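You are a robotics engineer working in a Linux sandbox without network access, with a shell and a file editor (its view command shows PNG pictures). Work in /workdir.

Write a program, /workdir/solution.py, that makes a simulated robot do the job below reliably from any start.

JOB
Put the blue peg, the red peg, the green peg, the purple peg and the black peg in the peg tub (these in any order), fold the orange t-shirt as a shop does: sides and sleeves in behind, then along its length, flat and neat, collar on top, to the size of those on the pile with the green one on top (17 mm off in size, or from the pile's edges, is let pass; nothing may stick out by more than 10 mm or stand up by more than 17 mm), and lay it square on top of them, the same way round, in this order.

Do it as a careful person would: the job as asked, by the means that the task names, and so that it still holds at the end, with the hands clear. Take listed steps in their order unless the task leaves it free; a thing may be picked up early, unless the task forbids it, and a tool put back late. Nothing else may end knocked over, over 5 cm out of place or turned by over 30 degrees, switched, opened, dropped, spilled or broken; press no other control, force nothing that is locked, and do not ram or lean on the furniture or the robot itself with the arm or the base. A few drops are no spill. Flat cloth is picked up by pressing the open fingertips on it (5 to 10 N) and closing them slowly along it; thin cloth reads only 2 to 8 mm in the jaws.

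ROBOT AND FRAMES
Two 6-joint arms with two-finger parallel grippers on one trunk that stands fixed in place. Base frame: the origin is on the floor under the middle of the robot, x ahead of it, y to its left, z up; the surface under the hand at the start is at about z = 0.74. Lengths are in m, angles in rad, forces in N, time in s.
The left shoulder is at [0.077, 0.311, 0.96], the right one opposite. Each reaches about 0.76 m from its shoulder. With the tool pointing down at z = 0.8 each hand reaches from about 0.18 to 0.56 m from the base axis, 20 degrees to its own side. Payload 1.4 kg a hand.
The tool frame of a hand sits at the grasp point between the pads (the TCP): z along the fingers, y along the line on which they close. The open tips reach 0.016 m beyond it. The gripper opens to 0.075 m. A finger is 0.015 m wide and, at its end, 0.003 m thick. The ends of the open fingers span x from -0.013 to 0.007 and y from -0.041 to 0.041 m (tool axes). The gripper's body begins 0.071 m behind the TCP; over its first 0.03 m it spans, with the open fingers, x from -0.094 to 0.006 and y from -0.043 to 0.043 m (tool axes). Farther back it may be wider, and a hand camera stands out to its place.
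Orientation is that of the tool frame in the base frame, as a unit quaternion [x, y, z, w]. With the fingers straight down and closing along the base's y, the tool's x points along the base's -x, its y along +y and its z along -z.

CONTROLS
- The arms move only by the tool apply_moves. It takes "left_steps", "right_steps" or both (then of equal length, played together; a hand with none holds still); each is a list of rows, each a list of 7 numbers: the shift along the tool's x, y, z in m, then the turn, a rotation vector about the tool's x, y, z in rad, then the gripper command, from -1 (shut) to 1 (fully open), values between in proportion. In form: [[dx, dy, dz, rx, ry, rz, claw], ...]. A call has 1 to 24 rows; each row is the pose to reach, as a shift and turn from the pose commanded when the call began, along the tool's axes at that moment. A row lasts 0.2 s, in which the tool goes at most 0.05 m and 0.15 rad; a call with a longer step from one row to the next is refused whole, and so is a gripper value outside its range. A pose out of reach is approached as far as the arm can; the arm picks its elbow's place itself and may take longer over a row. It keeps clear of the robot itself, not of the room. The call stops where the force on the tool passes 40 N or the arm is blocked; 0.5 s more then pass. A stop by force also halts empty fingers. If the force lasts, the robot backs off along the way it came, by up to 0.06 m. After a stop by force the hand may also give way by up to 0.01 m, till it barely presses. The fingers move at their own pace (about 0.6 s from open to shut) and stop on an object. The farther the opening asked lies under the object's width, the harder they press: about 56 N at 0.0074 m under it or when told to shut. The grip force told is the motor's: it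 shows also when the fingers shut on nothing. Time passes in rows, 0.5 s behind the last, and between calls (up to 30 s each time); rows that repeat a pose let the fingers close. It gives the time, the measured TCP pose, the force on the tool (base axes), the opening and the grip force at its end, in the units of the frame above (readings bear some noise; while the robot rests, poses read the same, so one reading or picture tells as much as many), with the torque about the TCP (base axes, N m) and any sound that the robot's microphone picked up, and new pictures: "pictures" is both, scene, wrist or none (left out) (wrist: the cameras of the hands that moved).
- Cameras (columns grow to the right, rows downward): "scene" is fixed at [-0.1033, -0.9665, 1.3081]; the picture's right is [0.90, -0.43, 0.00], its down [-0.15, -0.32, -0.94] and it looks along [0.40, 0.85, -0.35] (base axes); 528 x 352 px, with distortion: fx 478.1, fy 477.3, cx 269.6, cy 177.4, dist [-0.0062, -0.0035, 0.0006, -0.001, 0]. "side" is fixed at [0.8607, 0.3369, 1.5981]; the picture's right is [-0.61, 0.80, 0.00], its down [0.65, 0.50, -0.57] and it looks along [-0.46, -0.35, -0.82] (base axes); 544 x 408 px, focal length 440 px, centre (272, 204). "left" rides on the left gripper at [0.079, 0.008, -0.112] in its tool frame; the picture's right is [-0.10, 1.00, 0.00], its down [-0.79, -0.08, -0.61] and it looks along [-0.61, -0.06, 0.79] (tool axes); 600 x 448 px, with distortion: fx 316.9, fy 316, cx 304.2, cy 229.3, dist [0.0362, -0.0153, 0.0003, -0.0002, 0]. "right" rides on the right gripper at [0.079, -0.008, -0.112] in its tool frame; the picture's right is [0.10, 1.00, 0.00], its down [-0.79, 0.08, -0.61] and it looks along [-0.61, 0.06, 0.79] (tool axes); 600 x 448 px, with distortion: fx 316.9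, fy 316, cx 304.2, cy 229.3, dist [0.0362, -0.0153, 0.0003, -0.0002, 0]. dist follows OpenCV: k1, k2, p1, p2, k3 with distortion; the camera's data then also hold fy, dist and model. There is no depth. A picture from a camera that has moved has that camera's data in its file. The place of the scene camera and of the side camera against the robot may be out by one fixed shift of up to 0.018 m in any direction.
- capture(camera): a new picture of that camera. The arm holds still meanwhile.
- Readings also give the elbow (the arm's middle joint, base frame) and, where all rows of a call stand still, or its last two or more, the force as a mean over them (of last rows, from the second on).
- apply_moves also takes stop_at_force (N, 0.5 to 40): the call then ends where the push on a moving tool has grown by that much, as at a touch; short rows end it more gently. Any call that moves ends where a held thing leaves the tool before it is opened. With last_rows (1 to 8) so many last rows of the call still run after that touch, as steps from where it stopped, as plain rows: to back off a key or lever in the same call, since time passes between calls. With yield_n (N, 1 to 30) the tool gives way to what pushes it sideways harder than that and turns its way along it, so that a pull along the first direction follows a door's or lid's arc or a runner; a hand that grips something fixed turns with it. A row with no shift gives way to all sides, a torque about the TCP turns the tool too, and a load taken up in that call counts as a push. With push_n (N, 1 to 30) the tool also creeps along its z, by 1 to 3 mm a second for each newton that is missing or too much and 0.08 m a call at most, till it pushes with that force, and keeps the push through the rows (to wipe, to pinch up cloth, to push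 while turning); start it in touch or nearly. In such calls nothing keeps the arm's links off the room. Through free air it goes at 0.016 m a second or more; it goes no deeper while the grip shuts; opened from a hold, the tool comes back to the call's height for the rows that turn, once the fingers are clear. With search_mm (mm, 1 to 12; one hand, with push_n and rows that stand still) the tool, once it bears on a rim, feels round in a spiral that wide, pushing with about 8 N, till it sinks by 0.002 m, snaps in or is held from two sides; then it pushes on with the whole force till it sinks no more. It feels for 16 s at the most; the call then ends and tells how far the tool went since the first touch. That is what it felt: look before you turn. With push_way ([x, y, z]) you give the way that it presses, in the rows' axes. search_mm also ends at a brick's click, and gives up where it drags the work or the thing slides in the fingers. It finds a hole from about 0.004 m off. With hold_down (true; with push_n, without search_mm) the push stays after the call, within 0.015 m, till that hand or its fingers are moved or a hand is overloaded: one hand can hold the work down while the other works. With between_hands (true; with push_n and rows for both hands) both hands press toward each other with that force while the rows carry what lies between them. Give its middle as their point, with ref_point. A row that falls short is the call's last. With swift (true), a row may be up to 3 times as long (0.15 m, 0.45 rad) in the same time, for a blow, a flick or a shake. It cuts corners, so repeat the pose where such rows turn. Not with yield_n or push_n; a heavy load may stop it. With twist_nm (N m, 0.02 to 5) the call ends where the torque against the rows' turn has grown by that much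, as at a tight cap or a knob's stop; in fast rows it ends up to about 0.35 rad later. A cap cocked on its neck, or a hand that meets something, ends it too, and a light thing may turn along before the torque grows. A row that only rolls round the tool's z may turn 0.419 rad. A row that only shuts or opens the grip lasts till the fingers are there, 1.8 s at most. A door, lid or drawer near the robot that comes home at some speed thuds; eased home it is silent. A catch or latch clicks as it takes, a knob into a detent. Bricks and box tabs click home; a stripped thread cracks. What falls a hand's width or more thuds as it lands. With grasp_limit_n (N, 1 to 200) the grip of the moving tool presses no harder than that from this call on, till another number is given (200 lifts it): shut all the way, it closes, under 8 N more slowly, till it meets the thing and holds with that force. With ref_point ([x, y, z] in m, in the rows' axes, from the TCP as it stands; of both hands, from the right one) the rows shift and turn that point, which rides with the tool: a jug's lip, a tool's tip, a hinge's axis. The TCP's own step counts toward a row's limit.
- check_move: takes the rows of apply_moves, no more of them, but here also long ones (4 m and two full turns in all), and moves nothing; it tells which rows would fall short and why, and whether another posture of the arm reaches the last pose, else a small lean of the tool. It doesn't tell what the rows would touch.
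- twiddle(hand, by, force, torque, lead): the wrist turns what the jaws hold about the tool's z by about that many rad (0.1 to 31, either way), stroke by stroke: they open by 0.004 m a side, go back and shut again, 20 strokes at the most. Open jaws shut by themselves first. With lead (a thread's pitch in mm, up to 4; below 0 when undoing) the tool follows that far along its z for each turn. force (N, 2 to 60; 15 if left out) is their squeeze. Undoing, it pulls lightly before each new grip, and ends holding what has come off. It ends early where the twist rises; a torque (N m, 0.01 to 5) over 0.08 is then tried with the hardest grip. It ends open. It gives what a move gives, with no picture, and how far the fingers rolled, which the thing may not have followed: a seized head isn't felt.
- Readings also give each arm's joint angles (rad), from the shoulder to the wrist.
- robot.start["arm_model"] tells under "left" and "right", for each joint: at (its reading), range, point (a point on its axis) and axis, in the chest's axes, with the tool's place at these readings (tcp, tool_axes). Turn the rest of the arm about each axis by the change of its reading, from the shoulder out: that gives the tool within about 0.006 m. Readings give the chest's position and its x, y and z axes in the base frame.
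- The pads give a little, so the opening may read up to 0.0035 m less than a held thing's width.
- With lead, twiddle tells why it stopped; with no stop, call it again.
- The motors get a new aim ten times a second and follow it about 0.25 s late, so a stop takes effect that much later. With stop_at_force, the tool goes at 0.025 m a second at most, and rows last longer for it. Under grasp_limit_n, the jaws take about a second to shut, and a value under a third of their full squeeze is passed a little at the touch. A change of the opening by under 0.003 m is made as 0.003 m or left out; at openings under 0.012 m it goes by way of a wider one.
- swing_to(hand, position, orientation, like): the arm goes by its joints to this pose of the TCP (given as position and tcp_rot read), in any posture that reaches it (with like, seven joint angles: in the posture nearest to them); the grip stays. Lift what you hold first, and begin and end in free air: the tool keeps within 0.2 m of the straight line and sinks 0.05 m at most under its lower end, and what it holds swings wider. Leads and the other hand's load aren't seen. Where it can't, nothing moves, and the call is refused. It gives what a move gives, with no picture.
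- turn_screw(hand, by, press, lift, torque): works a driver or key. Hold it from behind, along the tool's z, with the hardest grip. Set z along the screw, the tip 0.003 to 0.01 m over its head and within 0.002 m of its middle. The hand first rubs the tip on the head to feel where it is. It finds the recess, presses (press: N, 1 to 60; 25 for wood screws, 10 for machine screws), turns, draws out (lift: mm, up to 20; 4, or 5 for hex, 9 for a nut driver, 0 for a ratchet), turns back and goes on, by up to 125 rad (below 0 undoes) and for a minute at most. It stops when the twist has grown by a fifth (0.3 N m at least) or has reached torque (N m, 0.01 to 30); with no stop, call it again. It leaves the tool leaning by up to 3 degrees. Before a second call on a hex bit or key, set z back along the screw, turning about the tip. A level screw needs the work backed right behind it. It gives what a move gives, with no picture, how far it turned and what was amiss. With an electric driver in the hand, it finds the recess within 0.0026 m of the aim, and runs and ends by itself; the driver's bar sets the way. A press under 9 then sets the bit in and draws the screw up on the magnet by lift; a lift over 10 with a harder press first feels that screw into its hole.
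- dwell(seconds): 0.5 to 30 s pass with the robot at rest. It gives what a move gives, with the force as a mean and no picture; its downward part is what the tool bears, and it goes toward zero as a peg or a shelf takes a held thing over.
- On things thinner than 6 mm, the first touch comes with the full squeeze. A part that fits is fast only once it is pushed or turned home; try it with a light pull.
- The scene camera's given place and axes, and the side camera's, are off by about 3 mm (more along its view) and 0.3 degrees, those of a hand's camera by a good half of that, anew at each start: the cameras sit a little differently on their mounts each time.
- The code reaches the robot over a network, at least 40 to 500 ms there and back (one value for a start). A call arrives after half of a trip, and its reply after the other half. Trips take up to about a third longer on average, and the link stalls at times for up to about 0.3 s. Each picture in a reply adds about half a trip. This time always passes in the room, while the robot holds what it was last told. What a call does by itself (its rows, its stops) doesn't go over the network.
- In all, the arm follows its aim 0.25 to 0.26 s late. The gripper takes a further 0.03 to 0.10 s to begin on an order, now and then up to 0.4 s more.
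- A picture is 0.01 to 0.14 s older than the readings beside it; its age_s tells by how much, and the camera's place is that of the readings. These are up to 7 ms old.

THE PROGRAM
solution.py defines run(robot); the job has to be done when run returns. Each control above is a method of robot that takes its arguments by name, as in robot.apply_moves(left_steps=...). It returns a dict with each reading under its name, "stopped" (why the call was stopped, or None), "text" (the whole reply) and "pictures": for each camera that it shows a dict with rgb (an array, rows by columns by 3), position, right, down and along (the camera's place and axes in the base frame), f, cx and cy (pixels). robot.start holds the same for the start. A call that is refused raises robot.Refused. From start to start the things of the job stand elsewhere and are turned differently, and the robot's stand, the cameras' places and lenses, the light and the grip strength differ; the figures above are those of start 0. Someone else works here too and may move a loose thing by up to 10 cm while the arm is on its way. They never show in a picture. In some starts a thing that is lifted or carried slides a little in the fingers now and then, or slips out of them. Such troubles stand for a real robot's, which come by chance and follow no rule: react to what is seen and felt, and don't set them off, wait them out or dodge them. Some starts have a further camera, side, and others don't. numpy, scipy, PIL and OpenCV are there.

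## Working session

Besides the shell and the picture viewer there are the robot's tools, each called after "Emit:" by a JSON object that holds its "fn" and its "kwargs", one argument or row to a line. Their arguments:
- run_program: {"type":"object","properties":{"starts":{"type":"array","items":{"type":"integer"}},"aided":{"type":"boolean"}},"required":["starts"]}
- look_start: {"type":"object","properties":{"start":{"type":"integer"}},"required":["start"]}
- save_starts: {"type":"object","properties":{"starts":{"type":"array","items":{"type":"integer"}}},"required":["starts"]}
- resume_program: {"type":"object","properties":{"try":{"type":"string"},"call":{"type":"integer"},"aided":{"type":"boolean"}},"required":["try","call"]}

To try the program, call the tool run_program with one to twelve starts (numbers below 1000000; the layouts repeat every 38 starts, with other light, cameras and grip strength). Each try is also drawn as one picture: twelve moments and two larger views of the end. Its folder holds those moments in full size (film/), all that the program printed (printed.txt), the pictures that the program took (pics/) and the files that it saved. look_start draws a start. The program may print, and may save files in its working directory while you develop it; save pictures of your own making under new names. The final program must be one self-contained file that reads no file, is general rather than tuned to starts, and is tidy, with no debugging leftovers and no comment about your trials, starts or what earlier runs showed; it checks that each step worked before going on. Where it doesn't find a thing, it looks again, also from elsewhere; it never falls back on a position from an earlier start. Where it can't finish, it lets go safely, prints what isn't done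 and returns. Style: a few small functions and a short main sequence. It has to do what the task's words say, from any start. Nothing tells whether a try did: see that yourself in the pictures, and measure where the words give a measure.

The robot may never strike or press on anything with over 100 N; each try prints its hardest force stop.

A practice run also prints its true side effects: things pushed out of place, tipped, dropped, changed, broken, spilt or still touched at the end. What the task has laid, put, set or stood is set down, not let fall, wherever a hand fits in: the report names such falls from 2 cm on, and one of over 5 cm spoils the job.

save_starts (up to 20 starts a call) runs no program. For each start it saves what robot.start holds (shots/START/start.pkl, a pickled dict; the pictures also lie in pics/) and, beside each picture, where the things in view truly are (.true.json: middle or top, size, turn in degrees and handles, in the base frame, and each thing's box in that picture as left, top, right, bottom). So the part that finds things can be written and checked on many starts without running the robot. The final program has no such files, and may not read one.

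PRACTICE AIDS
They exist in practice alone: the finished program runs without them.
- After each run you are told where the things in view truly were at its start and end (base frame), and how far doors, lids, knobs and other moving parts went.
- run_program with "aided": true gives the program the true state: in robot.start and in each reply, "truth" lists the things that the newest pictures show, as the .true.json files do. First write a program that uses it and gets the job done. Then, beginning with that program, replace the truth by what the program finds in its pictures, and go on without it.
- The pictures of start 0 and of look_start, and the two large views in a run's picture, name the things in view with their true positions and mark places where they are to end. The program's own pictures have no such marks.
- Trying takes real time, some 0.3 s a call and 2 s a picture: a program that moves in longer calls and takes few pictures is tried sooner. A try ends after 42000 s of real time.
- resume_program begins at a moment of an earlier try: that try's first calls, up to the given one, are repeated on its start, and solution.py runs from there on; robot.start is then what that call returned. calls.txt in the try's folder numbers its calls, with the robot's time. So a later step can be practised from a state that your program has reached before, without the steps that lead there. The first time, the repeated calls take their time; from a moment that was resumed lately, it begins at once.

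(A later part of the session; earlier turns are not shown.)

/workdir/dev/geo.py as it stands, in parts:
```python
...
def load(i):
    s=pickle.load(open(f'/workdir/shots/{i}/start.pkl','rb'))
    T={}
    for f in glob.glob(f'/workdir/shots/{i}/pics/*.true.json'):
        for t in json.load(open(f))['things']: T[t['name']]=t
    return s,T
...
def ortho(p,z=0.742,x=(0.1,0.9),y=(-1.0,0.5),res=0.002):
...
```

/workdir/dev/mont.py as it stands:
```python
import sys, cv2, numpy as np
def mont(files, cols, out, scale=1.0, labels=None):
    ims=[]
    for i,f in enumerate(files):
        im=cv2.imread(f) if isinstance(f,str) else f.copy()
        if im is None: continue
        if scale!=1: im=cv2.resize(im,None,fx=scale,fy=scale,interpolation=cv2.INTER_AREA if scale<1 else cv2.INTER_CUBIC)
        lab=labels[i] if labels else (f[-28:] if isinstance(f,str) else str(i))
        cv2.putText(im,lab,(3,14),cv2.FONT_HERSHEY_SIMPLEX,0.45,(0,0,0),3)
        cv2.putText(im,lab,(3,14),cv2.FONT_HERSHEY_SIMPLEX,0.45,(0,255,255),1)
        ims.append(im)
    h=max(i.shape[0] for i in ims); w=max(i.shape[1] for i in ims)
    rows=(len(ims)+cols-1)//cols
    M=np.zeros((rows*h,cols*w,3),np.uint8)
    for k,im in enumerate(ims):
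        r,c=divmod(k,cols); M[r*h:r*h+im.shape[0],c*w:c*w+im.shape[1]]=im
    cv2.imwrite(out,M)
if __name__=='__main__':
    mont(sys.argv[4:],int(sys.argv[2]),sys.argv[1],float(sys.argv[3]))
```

```bash
cd /workdir; cat > dev/lib0.py <<'E'
import numpy as np, cv2, pickle, time, os
from scipy.spatial.transform import Rotation as Rot, Slerp
np.set_printoptions(precision=4, suppress=True, linewidth=160)
WAIST={'left':np.array([0.06,0.3]),'right':np.array([0.06,-0.3])}
DOWN=np.diag([-1.,1,-1])
rad=np.radians
def ori(yaw,tilt=0,az=None):
    az=yaw if az is None else az
    return Rot.from_rotvec(-tilt*np.array([-np.sin(az),np.cos(az),0])).as_matrix()@Rot.from_euler('z',yaw).as_matrix()@DOWN
def azim(side,p):
    d=np.array(p[:2])-WAIST[side]; return np.arctan2(d[1],d[0])
class Rig:
    def __init__(s,robot):
        s.r=robot; s.last=robot.start; s.log=[]
        s.cmd={h:s.pose(h) for h in WAIST}; s.g={h:(1.0 if s.last[h+'_opening']>0.02 else -1.0) for h in WAIST}
    def pose(s,h):
        return np.array(s.last[h+'_position']),Rot.from_quat(s.last[h+'_tcp_rot']).as_matrix()
    def note(s,r,tag=''):
        if 'left_position' in r: s.last=r
        s.log.append((tag,dict(s.cmd),r))
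        return r
    def save(s):
        pickle.dump(s.log,open('log.pkl','wb'))
    def play(s,paths,pictures='none',**kw):
        n=len(next(iter(paths.values())))
        for i in range(0,n,24):
            a={}
            for h,P in paths.items():
                p0,R0=s.cmd[h]
                a[h+'_steps']=[[*map(float,R0.T@(p-p0)),*map(float,Rot.from_matrix(R0.T@R).as_rotvec()),float(g)] for p,R,g in P[i:i+24]]
            t=time.time()
            r=s.r.apply_moves(**a,pictures=pictures if i+24>=n else 'none',**kw)
            for h,P in paths.items():
                p,R,g=P[i:i+24][-1]; s.cmd[h]=(np.array(p),R); s.g[h]=g
            s.note(r,'move')
            if r['stopped']:
                print('STOPPED',r['stopped'])
                for h in paths: s.cmd[h]=s.pose(h)
                break
        return r
    def go(s,goals,v=0.04,w=0.13,hold=0,**kw):
        n=1
        for h,G in goals.items():
            p0,R0=s.cmd[h]
            R=R0 if len(G)<2 or G[1] is None else G[1]
            n=max(n,int(np.ceil(np.linalg.norm(np.array(G[0])-p0)/v)),int(np.ceil(Rot.from_matrix(R0.T@R).magnitude()/w)))
        paths={}
        for h,G in goals.items():
            p0,R0=s.cmd[h]; p=np.array(G[0],float)
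            R=R0 if len(G)<2 or G[1] is None else G[1]
            g=G[2] if len(G)>2 else s.g[h]
            rv=Rot.from_matrix(R0.T@R).as_rotvec()
            paths[h]=[(p0+(p-p0)*t,R0@Rot.from_rotvec(rv*t).as_matrix(),g) for t in list(np.arange(1,n+1)/n)+[1]*hold]
        return s.play(paths,**kw)
    def show(s,h,tag=''):
        p,R=s.pose(h); c,C=s.cmd[h]
        print(tag,'t %.1f'%s.last['t'],h,'pos',p,'err mm',((p-c)*1000).round(1),'rot err',np.degrees(Rot.from_matrix(R@C.T).as_rotvec()).round(1),'F',s.last[h+'_contact_force'],'open',s.last[h+'_opening'],s.last[h+'_gripper_force'],'wall %.1f'%(time.time()-T0))
    def cap(s,c):
        return s.note(s.r.capture(camera=c),'cap')
T0=time.time()
E
cat > dev/e1.py <<'E'
def run(robot):
    print(os.getcwd(), [a for a in dir(robot) if a[0]!='_'])
    g=Rig(robot); h='right'
    try:
        for p,yaw,tilt in [((0.3,-0.2,1.02),0,0),((0.25,-0.15,0.98),0,-15),((0.42,-0.12,1.02),15,15),((0.3,-0.42,1.0),-20,0),((0.36,-0.5,0.9),-20,0),((0.4,-0.5,0.86),5,0)]:
            r=g.go({h:(p,ori(rad(yaw),rad(tilt)))},hold=2,pictures='wrist'); g.show(h)
        print(r['text'])
        print(g.cap('side').keys())
        g.go({h:((0.36,-0.25,0.85),ori(0))})
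        g.go({h:((0.36,-0.235,0.78),ori(0))},hold=2,pictures='both'); g.show(h)
        c=g.cmd[h]
        r=g.play({h:[(c[0],c[1],1.0)]*12},push_n=7,pictures='both'); g.show(h); print(r['text'])
        c=g.cmd[h]
        r=g.play({h:[(c[0],c[1],x) for x in np.linspace(1,-1,12)]+[(c[0],c[1],-1)]*2},push_n=7,pictures='both'); g.show(h); print(r['text'])
        c=g.cmd[h]
        for k in range(1,4):
            g.go({h:(c[0]+[0,0,0.04*k],)},v=0.015,hold=1,pictures='both'); g.show(h)
        g.go({h:(c[0]+[0,0.1,0.06],)},v=0.015,hold=1,pictures='both'); g.show(h)
        g.go({h:(c[0]+[0,0.1,0.02],)},v=0.015,hold=1,pictures='both'); g.show(h)
        g.go({h:(c[0]+[0,0.1,0.02],None,1)},hold=4,pictures='both'); g.show(h)
        g.go({h:((0.3,-0.2,1.02),ori(0))},hold=1,pictures='both'); g.show(h)
    finally:
        g.save()
E
cat dev/lib0.py dev/e1.py > solution.py
```

```text
(no output)
```

Emit:
{"fn": "run_program", "kwargs": {
  "starts": [2],
  "aided": true
}}

```text
start 2: the program ran to its end; ended at 48 s after 18 calls; force stops 0; side effects: none; picture: runs/004_start2/film.png
truly, at the start (base frame, m): blue peg middle [0.325, 0.356, 0.748], turned -26.0 degrees; peg tub top [0.59, 0.294, 0.744], turned -168.0 degrees; red peg middle [0.311, 0.255, 0.748], turned 12.0 degrees; green peg middle [0.422, 0.153, 0.748], turned 32.0 degrees; purple peg middle [0.44, 0.329, 0.748], turned -15.0 degrees; black peg middle [0.514, 0.11, 0.748], turned -3.0 degrees; orange t-shirt middle [0.551, -0.112, 0.742], its own corners (two of the hem, then the upper outer ends) [[0.323, -0.283, 0.742], [0.316, 0.05, 0.742], [0.661, 0.142, 0.743], [0.671, -0.362, 0.743]], the middle of its top edge [0.754, -0.108, 0.742], 100% lying open; peg tub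 middle [0.59, 0.294, 0.77], turned -78.0 degrees
truly, at the end (base frame, m): blue peg middle [0.325, 0.356, 0.748], turned -26.0 degrees; peg tub top [0.59, 0.294, 0.744], turned -168.0 degrees; red peg middle [0.311, 0.255, 0.748], turned 12.0 degrees; green peg middle [0.422, 0.153, 0.748], turned 32.0 degrees; purple peg middle [0.44, 0.329, 0.748], turned -15.0 degrees; black peg middle [0.514, 0.11, 0.748], turned -3.0 degrees; orange t-shirt middle [0.508, -0.131, 0.746], its own corners (two of the hem, then the upper outer ends) [[0.318, -0.155, 0.751], [0.279, -0.039, 0.742], [0.613, 0.114, 0.742], [0.576, -0.369, 0.741]], the middle of its top edge [0.706, -0.137, 0.742], 82% lying open; peg tub middle [0.59, 0.294, 0.77], turned -78.0 degrees; folded green t-shirt middle [0.428, -0.499, 0.771], turned -87.0 degrees; folded cream t-shirt middle [0.428, -0.494, 0.75], turned -89.0 degrees
ight_tcp_rot: [-0.003, 1.0, 0.001, 0.006]
right_contact_force: [-0.4, -1.6, 6.9]
right_mean force: [0.41, -0.53, 2.87]
right_wrist_torque: [0.01, 0.14, 0.04]
right_opening: 0.075
right_gripper_force: 0.0
right_joint angles: [0.178, 0.62, 0.0, 1.965, 0.545, 1.571, 0.171]
right_elbow: [0.2299, -0.2692, 1.1751]
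right joints allow a turn about the tool's z of: [1.92, -2.269]
chest position: [-0.0002, 0.0001, 0.9601]
chest axes: [[1.0, 0.0, 0.0001], [0.0, 1.0, 0.0], [-0.0001, 0.0, 1.0]]
 t 34.3 right pos [ 0.3669 -0.2347  0.7577] err mm [  6.9   0.3 -22.3] rot err [ 0.5 -0.8  0.3] F [0.0, -1.4, 8.9] open 0.006 7.5 wall 306.9
t: 34.3
left_position: [0.301, 0.2608, 1.0087]
left_tcp_rot: [0.003, 1.0, 0.007, 0.007]
left_contact_force: [-0.2, -0.8, 0.8]
left_mean force: [-0.06, 0.11, -0.1]
left_wrist_torque: [0.02, -0.02, 0.01]
left_opening: 0.075
left_gripper_force: 0.1
left_joint angles: [0.147, 0.052, 0.0, 1.655, 1.422, 1.587, 0.14]
left_elbow: [0.0939, 0.2952, 1.2241]
right_position: [0.3669, -0.2347, 0.7577]
right_tcp_rot: [-0.003, 1.0, 0.004, 0.007]
right_contact_force: [0.0, -1.4, 8.9]
right_mean force: [-0.13, -0.71, 9.53]
right_wrist_torque: [0.04, 0.0, 0.03]
right_opening: 0.006
right_gripper_force: 7.5
right_joint angles: [0.182, 0.62, 0.0, 1.965, 0.543, 1.564, 0.176]
right_elbow: [0.2299, -0.2692, 1.1751]
right joints allow a turn about the tool's z of: [1.92, -2.269]
chest position: [-0.0002, 0.0001, 0.9601]
chest axes: [[1.0, 0.0, 0.0001], [0.0, 1.0, -0.0001], [-0.0001, 0.0001, 1.0]]
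 t 35.8 right pos [ 0.358  -0.2368  0.7739] err mm [ -2.   -1.8 -46.1] rot err [0.2 1.  0.2] F [-0.8, 0.3, -2.1] open 0.0057 7.2 wall 339.7
 t 37.4 right pos [ 0.3544 -0.2371  0.8112] err mm [ -5.6  -2.1 -48.8] rot err [0.2 1.1 0.1] F [0.6, -0.6, -2.6] open 0.0057 6.8 wall 372.3
 t 39.0 right pos [ 0.3551 -0.2374  0.8513] err mm [ -4.9  -2.4 -48.7] rot err [0.1 1.5 0.1] F [-0.2, -0.1, -3.6] open 0.0057 7.1 wall 404.3
 t 41.5 right pos [ 0.3522 -0.1418  0.8091] err mm [ -7.8  -6.8 -30.9] rot err [0.  1.3 0.5] F [-3.8, -2.4, 0.9] open 0.0057 7.0 wall 443.7
 t 43.1 right pos [ 0.3649 -0.1348  0.7756] err mm [  4.9   0.2 -24.4] rot err [ 0.7 -0.3  0.5] F [-0.3, -0.2, 2.2] open 0.0057 7.0 wall 474.7
 t 45.3 right pos [ 0.366  -0.1345  0.7752] err mm [  6.    0.5 -24.8] rot err [ 0.9 -0.7  0.3] F [0.4, -0.2, 1.9] open 0.075 0.1 wall 512.6
 t 47.4 right pos [ 0.3018 -0.1957  0.9746] err mm [  1.8   4.3 -45.4] rot err [ 0.2  0.7 -0.2] F [-0.2, 0.9, -2.0] open 0.075 0.1 wall 537.2
```

```bash
cd /workdir; ls runs/004_start2 runs/004_start2/*/; cat runs/004_start2/calls.txt; cut -c1-400 runs/004_start2/printed.txt | head -70
```

```text
runs/004_start2:
calls.txt
film
film.png
log.pkl
pics
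printed.txt
solution.py

runs/004_start2/film/:
00_0s.png
01_6s.png
02_13s.png
03_20s.png
04_34s.png
05_36s.png
06_37s.png
07_39s.png
08_42s.png
09_45s.png
10_47s.png
11_48s.png

runs/004_start2/pics/:
000_left.json
000_left.png
000_right.json
000_right.png
000_scene.json
000_scene.png
000_side.json
000_side.png
001_right.json
001_right.png
002_right.json
002_right.png
003_right.json
003_right.png
005_right.json
005_right.png
006_right.json
006_right.png
007_right.json
007_right.png
009_side.json
009_side.png
011_right.json
011_right.png
011_scene.json
011_scene.png
012_right.json
012_right.png
012_scene.json
012_scene.png
013_right.json
013_right.png
013_scene.json
013_scene.png
014_right.json
014_right.png
014_scene.json
014_scene.png
015_right.json
015_right.png
015_scene.json
015_scene.png
016_right.json
016_right.png
016_scene.json
016_scene.png
017_right.json
017_right.png
017_scene.json
017_scene.png
018_right.json
018_right.png
018_scene.json
018_scene.png
019_right.json
019_right.png
019_scene.json
019_scene.png
020_right.json
020_right.png
020_scene.json
020_scene.png
1 2.2 s apply_moves
2 3.9 s apply_moves
3 6.0 s apply_moves
4 8.9 s apply_moves
5 10.8 s apply_moves
6 12.8 s apply_moves
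7 13.1 s capture
8 15.2 s apply_moves
9 16.7 s apply_moves
10 19.9 s apply_moves
11 34.3 s apply_moves
12 35.8 s apply_moves
13 37.4 s apply_moves
14 39.0 s apply_moves
15 41.5 s apply_moves
16 43.1 s apply_moves
17 45.3 s apply_moves
18 47.4 s apply_moves
/workdir/runs/004_start2 ['Refused', 'start']
 t 2.2 right pos [ 0.3048 -0.1971  1.0163] err mm [ 4.8  2.9 -3.7] rot err [-0.  -0.9 -0.5] F [2.9, 1.5, 1.3] open 0.075 0.1 wall 4.6
 t 3.9 right pos [ 0.2575 -0.1527  0.9835] err mm [ 7.5 -2.7  3.5] rot err [ 0.5 -2.8  0.5] F [0.5, -0.5, 1.6] open 0.075 0.0 wall 8.0
 t 6.0 right pos [ 0.4074 -0.118   1.0252] err mm [-12.6   2.    5.2] rot err [0.4 1.6 0. ] F [-6.5, -2.4, -3.0] open 0.075 0.1 wall 13.3
 t 8.9 right pos [ 0.303  -0.4217  1.0003] err mm [ 3.  -1.7  0.3] rot err [-1.  -1.2 -0.5] F [0.1, -0.5, 0.3] open 0.075 0.0 wall 19.3
 t 10.8 right pos [ 0.3538 -0.4904  0.9063] err mm [-6.2  9.6  6.3] rot err [ 0.4  1.6 -0.2] F [-3.6, 2.9, -2.0] open 0.075 0.0 wall 24.7
 t 12.8 right pos [ 0.3905 -0.4967  0.8662] err mm [-9.5  3.3  6.2] rot err [ 0.3  1.5 -0.9] F [-5.3, 3.3, -1.0] open 0.075 0.1 wall 29.9
t: 12.8
left_position: [0.301, 0.2609, 1.0087]
left_tcp_rot: [0.003, 1.0, 0.007, 0.007]
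left_contact_force: [0.5, -0.4, 0.2]
left_mean force: [-0.15, 0.34, 0.01]
left_wrist_torque: [-0.03, -0.01, 0.0]
left_opening: 0.075
left_gripper_force: 0.0
left_joint angles: [0.147, 0.052, 0.0, 1.655, 1.422, 1.587, 0.14]
left_elbow: [0.0939, 0.2952, 1.2241]
right_position: [0.3905, -0.4967, 0.8662]
right_tcp_rot: [-0.036, 0.999, 0.003, -0.013]
right_contact_force: [-5.3, 3.3, -1.0]
right_mean force: [-5.24, 2.54, -0.14]
right_wrist_torque: [0.0, 0.05, -0.03]
right_opening: 0.075
right_gripper_force: 0.1
right_joint angles: [-0.475, 0.667, 0.0, 1.395, 1.107, 1.578, -0.545]
right_elbow: [0.2229, -0.3842, 1.1679]
right joints allow a turn about the tool's z of: [2.618, -1.396]
chest position: [-0.0001, 0.0001, 0.9601]
chest axes: [[1.0, 0.0, 0.0], [0.0, 1.0, 0.0], [0.0, 0.0, 1.0]]
dict_keys(['stopped', 'text', 'taken', 'truth', 'pictures'])
 t 16.7 right pos [ 0.3635 -0.238   0.7875] err mm [ 3.5 -3.   7.5] rot err [-0.  -0.1  0.3] F [1.1, -1.1, 1.5] open 0.075 0.1 wall 43.6
 t 19.9 right pos [ 0.3668 -0.2368  0.7579] err mm [  6.8  -1.8 -22.1] rot err [ 0.1 -0.7  0.3] F [-0.4, -1.6, 6.9] open 0.075 0.0 wall 68.9
t: 19.9
left_position: [0.301, 0.2609, 1.0087]
left_tcp_rot: [0.003, 1.0, 0.007, 0.007]
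left_contact_force: [0.5, 0.7, 0.3]
left_mean force: [-0.01, 0.12, -0.07]
left_wrist_torque: [-0.02, -0.02, -0.01]
left_opening: 0.075
left_gripper_force: 0.1
left_joint angles: [0.147, 0.052, 0.0, 1.655, 1.422, 1.587, 0.14]
left_elbow: [0.0939, 0.2952, 1.2241]
right_position: [0.3668, -0.2368, 0.7579]
right_tcp_rot: [-0.003, 1.0, 0.001, 0.006]
right_contact_force: [-0.4, -1.6, 6.9]
right_mean force: [0.41, -0.53, 2.87]
right_wrist_torque: [0.01, 0.14, 0.04]
right_opening: 0.075
right_gripper_force: 0.0
right_joint angles: [0.178, 0.62, 0.0, 1.965, 0.545, 1.571, 0.171]
right_elbow: [0.2299, -0.2692, 1.1751]
right joints allow a turn about the tool's z of: [1.92, -2.269]
chest position: [-0.0002, 0.0001, 0.9601]
chest axes: [[1.0, 0.0, 0.0001], [0.0, 1.0, 0.0], [-0.0001, 0.0, 1.0]]
 t 34.3 right pos [ 0.3669 -0.2347  0.7577] err mm [  6.9   0.3 -22.3] rot err [ 0.5 -0.8  0.3] F [0.0, -1.4, 8.9] open 0.006 7.5 wall 306.9
t: 34.3
left_position: [0.301, 0.2608, 1.0087]
left_tcp_rot: [0.003, 1.0, 0.007, 0.007]
left_contact_force: [-0.2, -0.8, 0.8]
left_mean force: [-0.06, 0.11, -0.1]
left_wrist_torque: [0.02, -0.02, 0.01]
left_opening: 0.075
left_gripper_force: 0.1
left_joint angles: [0.147, 0.052, 0.0, 1.655, 1.422, 1.587, 0.14]
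left_elbow: [0.0939, 0.2952, 1.2241]
right_position: [0.3669, -0.2347, 0.7577]
right_tcp_rot: [-0.003, 1.0, 0.004, 0.007]
right_contact_force: [0.0, -1.4, 8.9]
right_mean force: [-0.13, -0.71, 9.53]
right_wrist_torque: [0.04, 0.0, 0.03]
```

View /workdir/runs/004_start2/film.png

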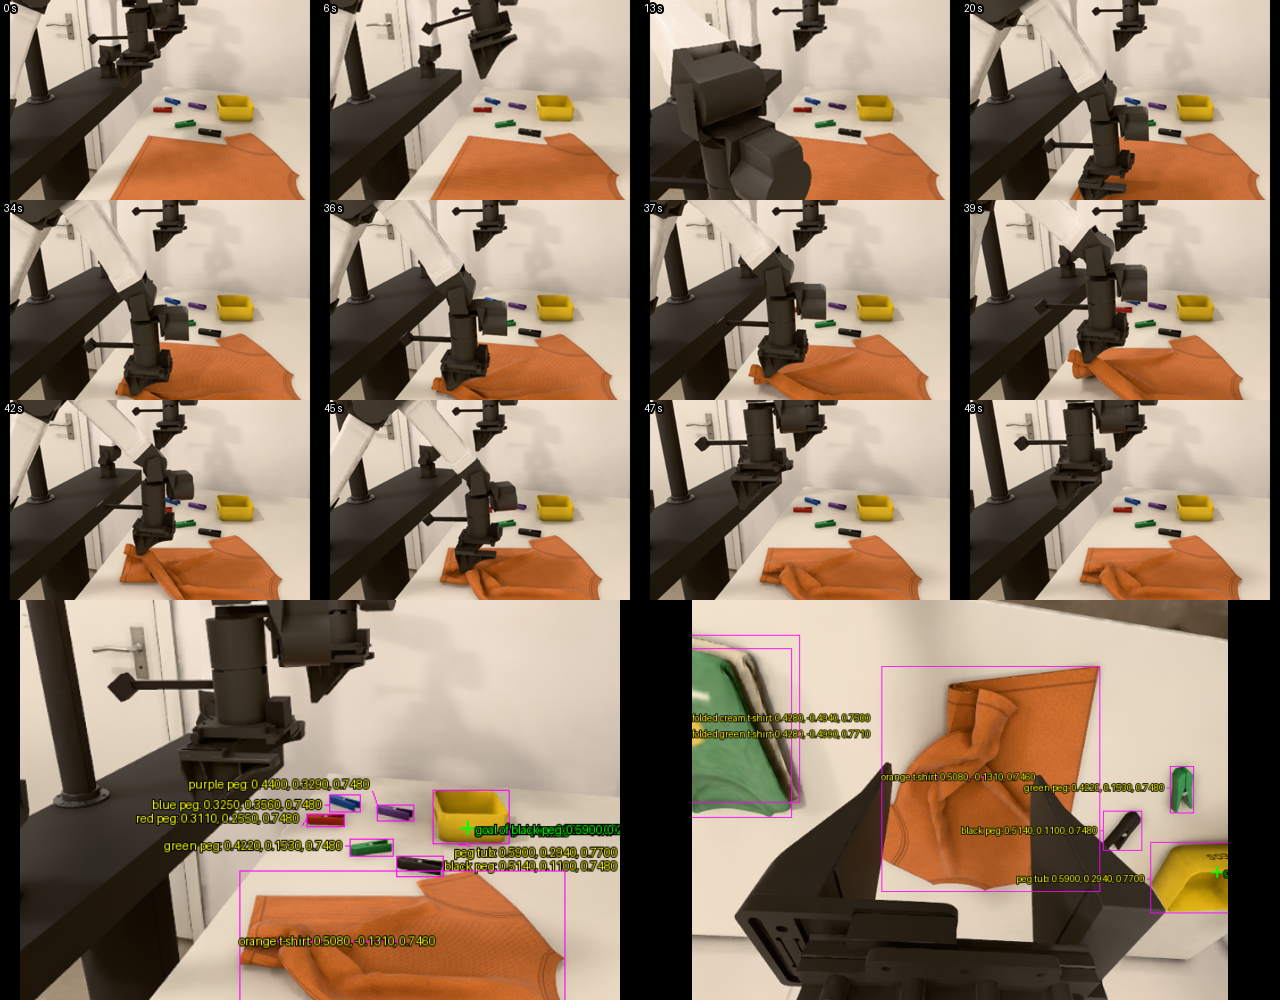

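View /workdir/dev/a.png

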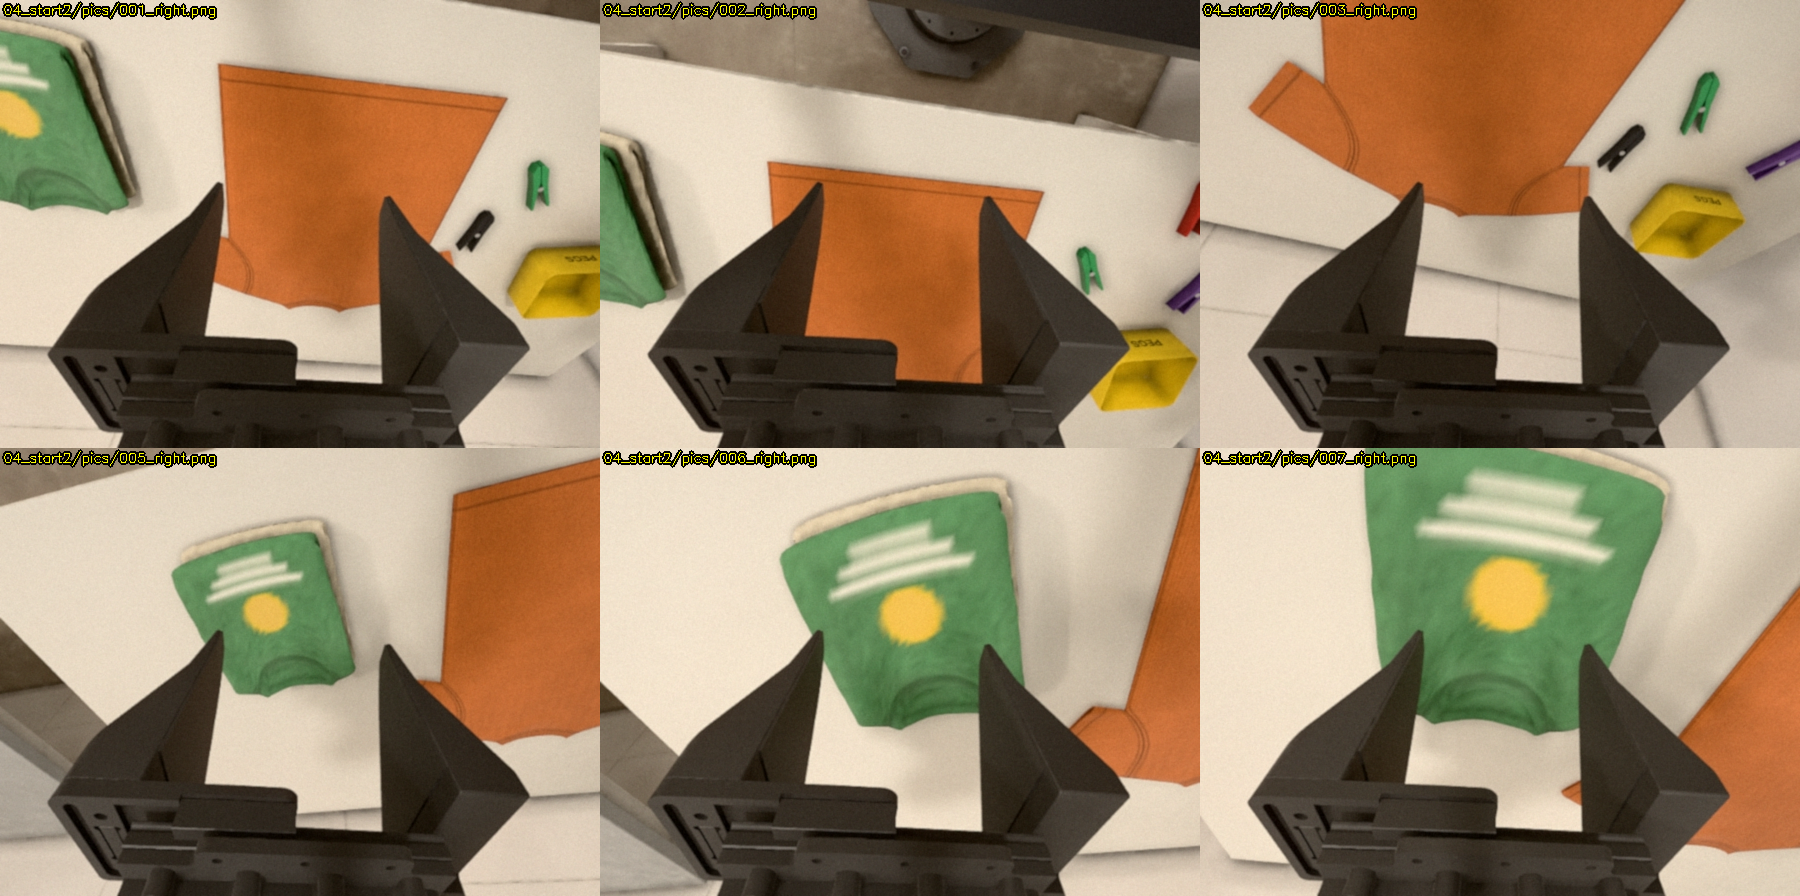

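View /workdir/dev/b.png

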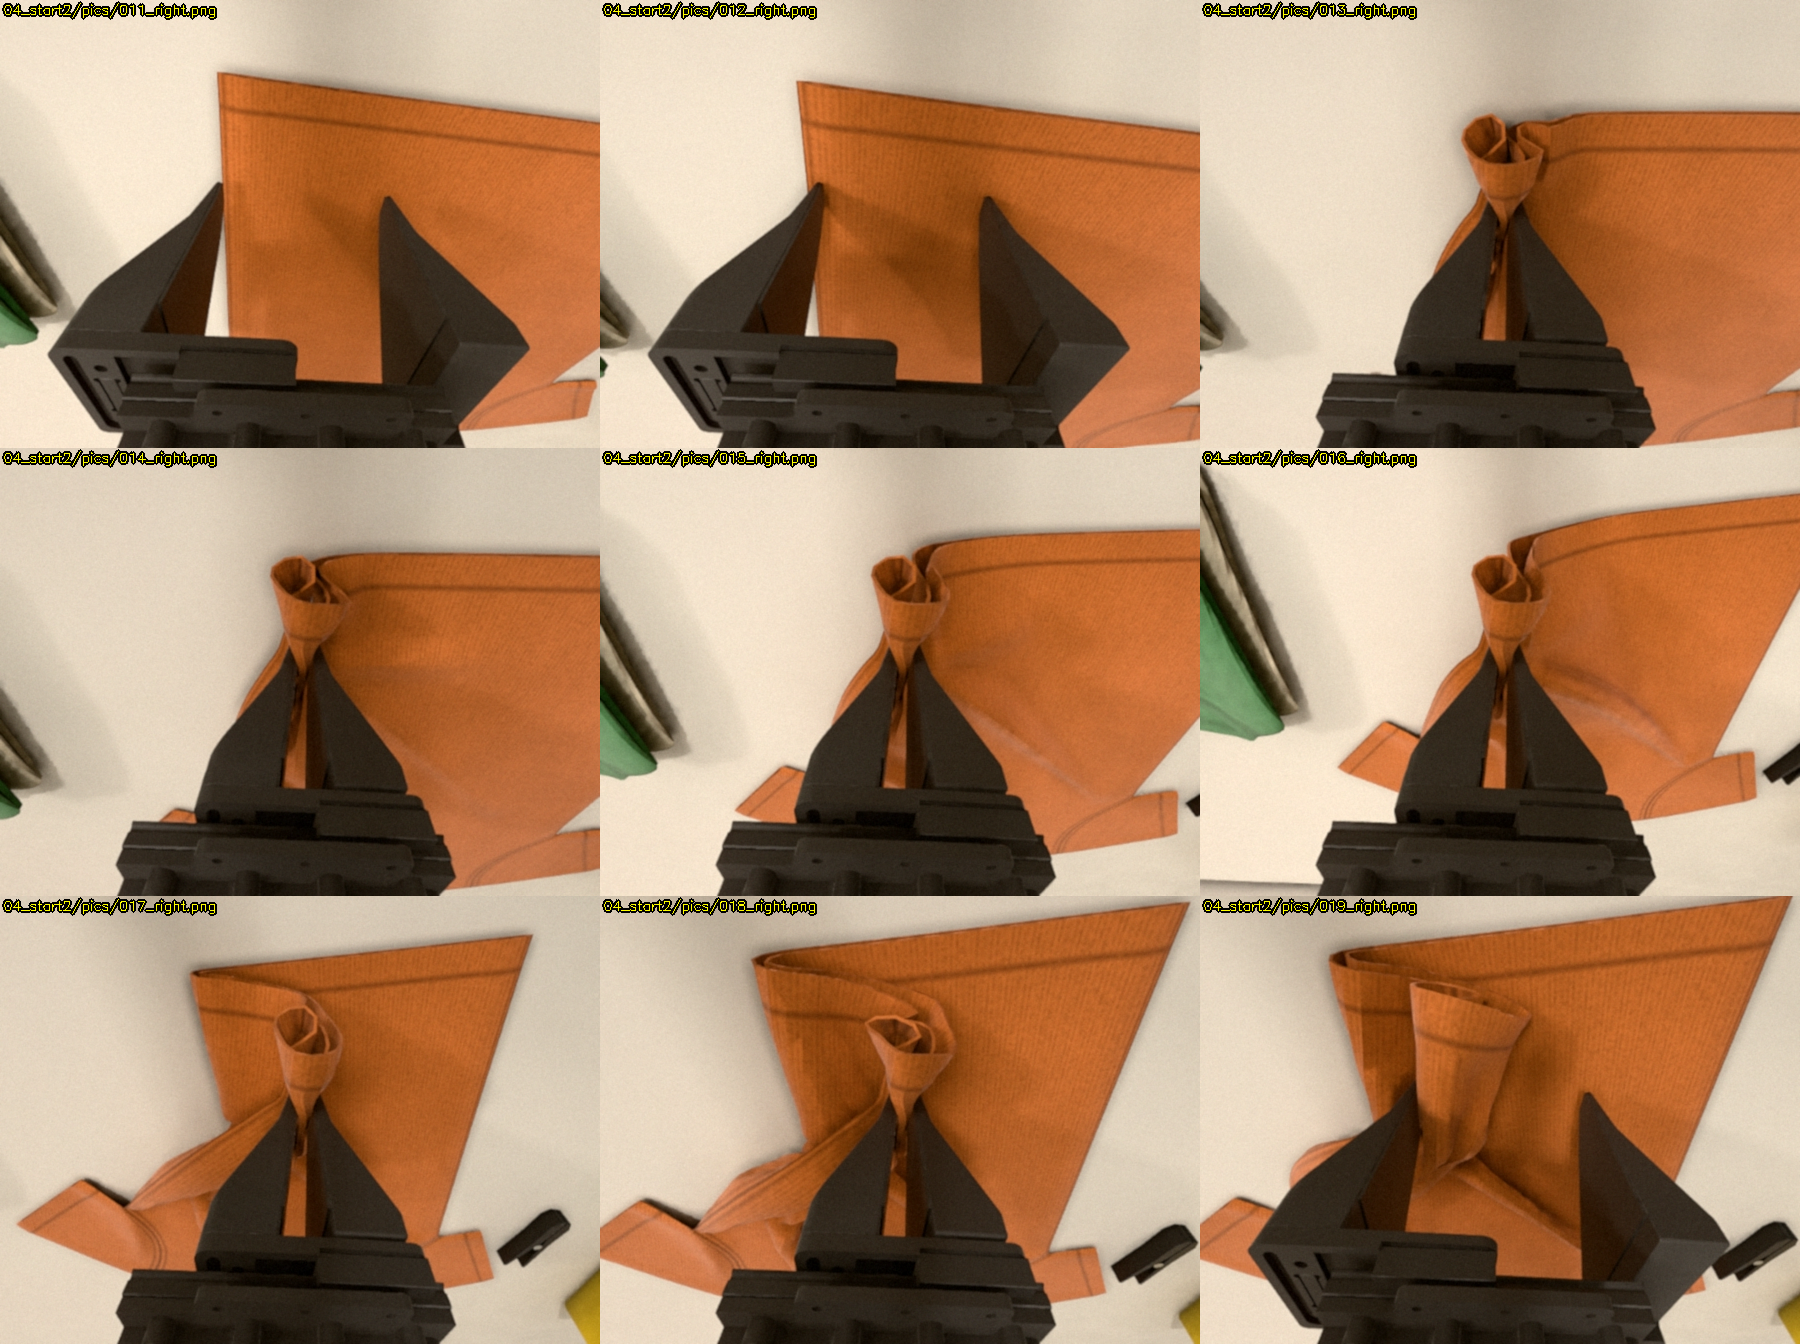

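```bash
cd /workdir; python3 -c "import mujoco; print(mujoco.__version__)"; lscpu | egrep "Model name|Flags" | cut -c1-900
python3 - <<'E'
import sys; sys.path.insert(0,'/workdir/dev')
from geo import *
from mont import mont
L=pickle.load(open('/workdir/runs/004_start2/log.pkl','rb'))
ims=[]
for k in (0,1,2,3,4,5):
    r=L[k][2]; p=r['pictures']['right']
    im=ortho(p,0.742,x=(0.2,0.85),y=(-0.7,0.3),res=0.0017)
    sh=[t for t in r['truth'] if 'orange' in t['name']][0]
    for c in sh['own_corners']+[sh['neck']]:
        cv2.circle(im,(int((0.3-c[1])/0.0017),int((0.85-c[0])/0.0017)),3,(255,0,0),-1)
    ims.append(im)
mont(ims,3,'/workdir/dev/a.png')
E
```

```text
3.10.0bash: lscpu: command not found
```

View /workdir/dev/a.png

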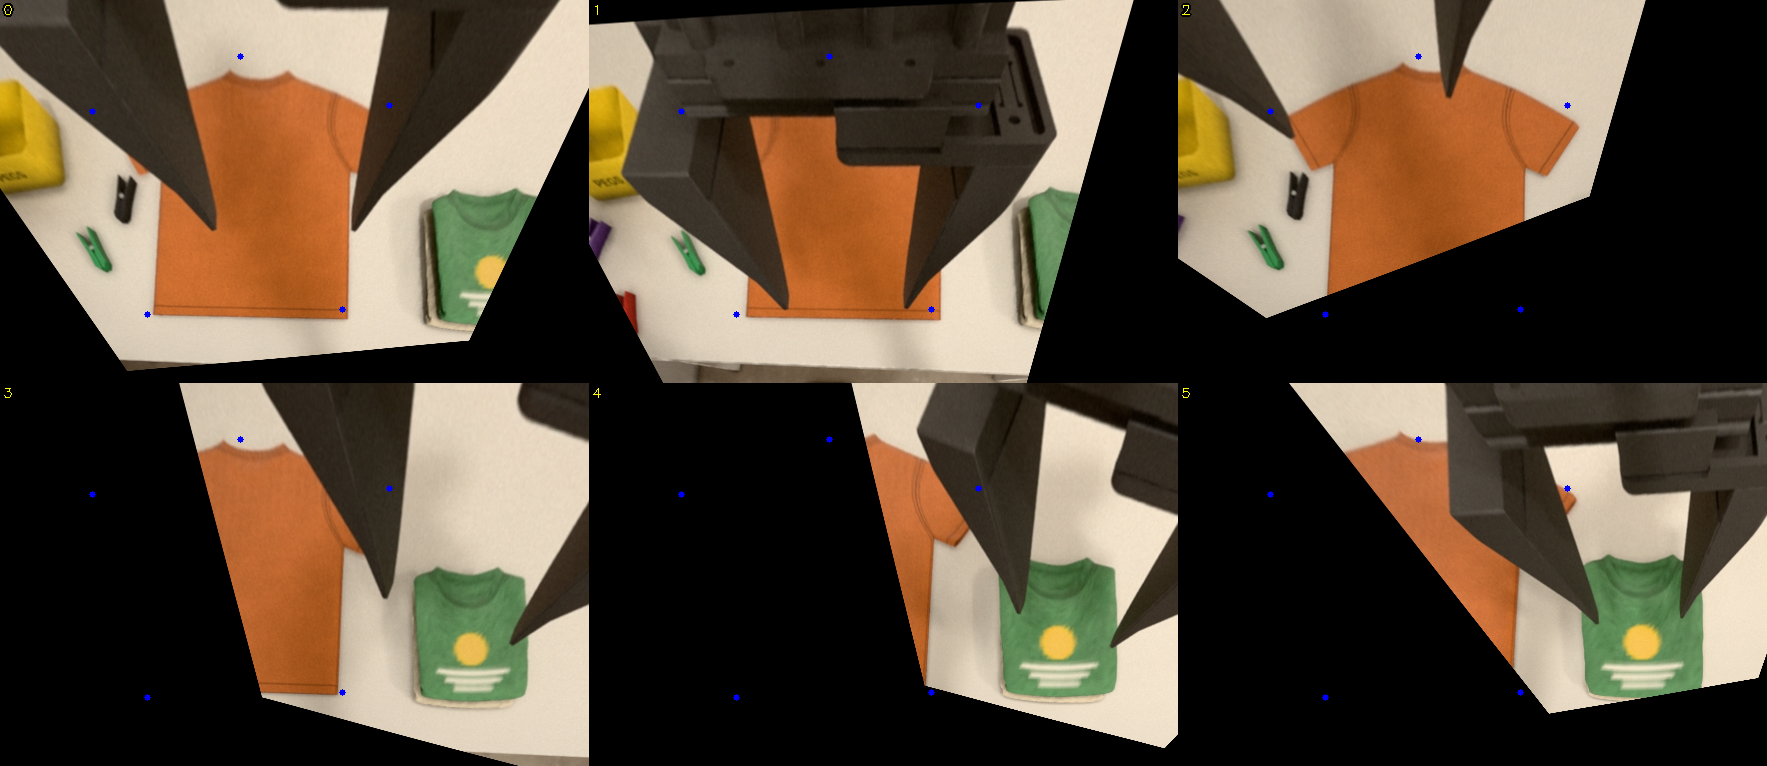

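```bash
cd /workdir; cat > dev/kin0.py <<'E'
def rodr(a,t):
    K=np.array([[0,-a[2],a[1]],[a[2],0,-a[0]],[-a[1],a[0],0]])
    return np.eye(3)+np.sin(t)*K+(1-np.cos(t))*K@K
IDX=[0,1,3,4,5,6]
class Kin:
    def __init__(s,start,side):
        m=start['arm_model'][side]; s.side=side
        s.at=np.array(m['at'])[IDX]; s.rng=np.array(m['range'])[IDX]
        c=np.array(start['chest position'])
        s.pt=np.array(m['point'])[IDX]+c; s.ax=np.array(m['axis'])[IDX]; s.ax/=np.linalg.norm(s.ax,axis=1)[:,None]
        s.tcp=np.array(m['tcp'])+c; s.R=Rot.from_matrix(np.array(m['tool_axes']).T).as_matrix()
    def chain(s,q):
        R=np.eye(3); t=np.zeros(3); P=[];A=[]
        for j in range(6):
            P.append(R@s.pt[j]+t); A.append(R@s.ax[j])
            r=rodr(s.ax[j],q[j]-s.at[j]); t=t+R@(s.pt[j]-r@s.pt[j]); R=R@r
        return R@s.tcp+t,R@s.R,np.array(P),np.array(A)
    def fk(s,q): return s.chain(q)[:2]
    def jac(s,q):
        p,R,P,A=s.chain(q); return p,R,np.vstack([np.cross(A,p-P).T,A.T])
    def ik(s,p,R,q=None,margin=0.03):
        if q is None:
            a=azim(s.side,p); q=np.array([a*s.ax[0][2],0.8,1.2,1.0,1.57,0])
        for k in range(40):
            a,B,J=s.jac(q); e=np.r_[p-a,0.3*cv2.Rodrigues(R@B.T)[0].ravel()]
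            if np.linalg.norm(e)<2e-4: break
            J[3:]*=0.3
            d=np.linalg.solve(J.T@J+2e-4*np.eye(6),J.T@e)
            q=np.clip(q+d*min(1,0.5/np.abs(d).max()),s.rng[:,0]+margin,s.rng[:,1]-margin)
        return q,np.linalg.norm(e)
E
cat > dev/e2.py <<'E'
def run(robot):
    g=Rig(robot); rng=np.random.default_rng(1)
    sh=[t for t in robot.start['truth'] if 'orange' in t['name']][0]
    c=np.array(sh['own_corners']); mid=np.array(sh['centre'])
    park={'left':(np.array([0.25,0.38,1.0]),ori(0)),'right':(np.array([0.25,-0.42,1.0]),ori(rad(-20)))}
    try:
        g.go({'left':park['left']})
        for h in ('right','left'):
            k=Kin(robot.start,h); n=0
            while n<(16 if h=='right' else 10):
                p=np.array([rng.uniform(0.25,0.65),mid[1]+rng.uniform(-0.25,0.35),rng.uniform(0.86,1.1)])
                if h=='left' and p[1]<-0.15: continue
                a=azim(h,p); R=ori(a+rad(rng.uniform(-80,80)),rad(rng.uniform(-5,40)),a)
                cam=p+R@[0.079,0,-0.112]; d=R@np.array([-0.3,0,0.95]); hit=cam+d*(0.742-cam[2])/d[2]
                if np.linalg.norm(hit-mid)>0.22 or k.ik(p,R,margin=0.1)[1]>1e-3 or cam[0]<0.2: continue
                n+=1
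                g.go({h:(p,R)},v=0.049,w=0.149,hold=1,pictures='wrist'); g.show(h)
            g.go({h:park[h]},v=0.049,w=0.149)
    finally:
        pickle.dump(robot.start,open('start.pkl','wb'))
        g.save()
E
cat dev/lib0.py dev/kin0.py dev/e2.py > solution.py
```

```text
(no output)
```

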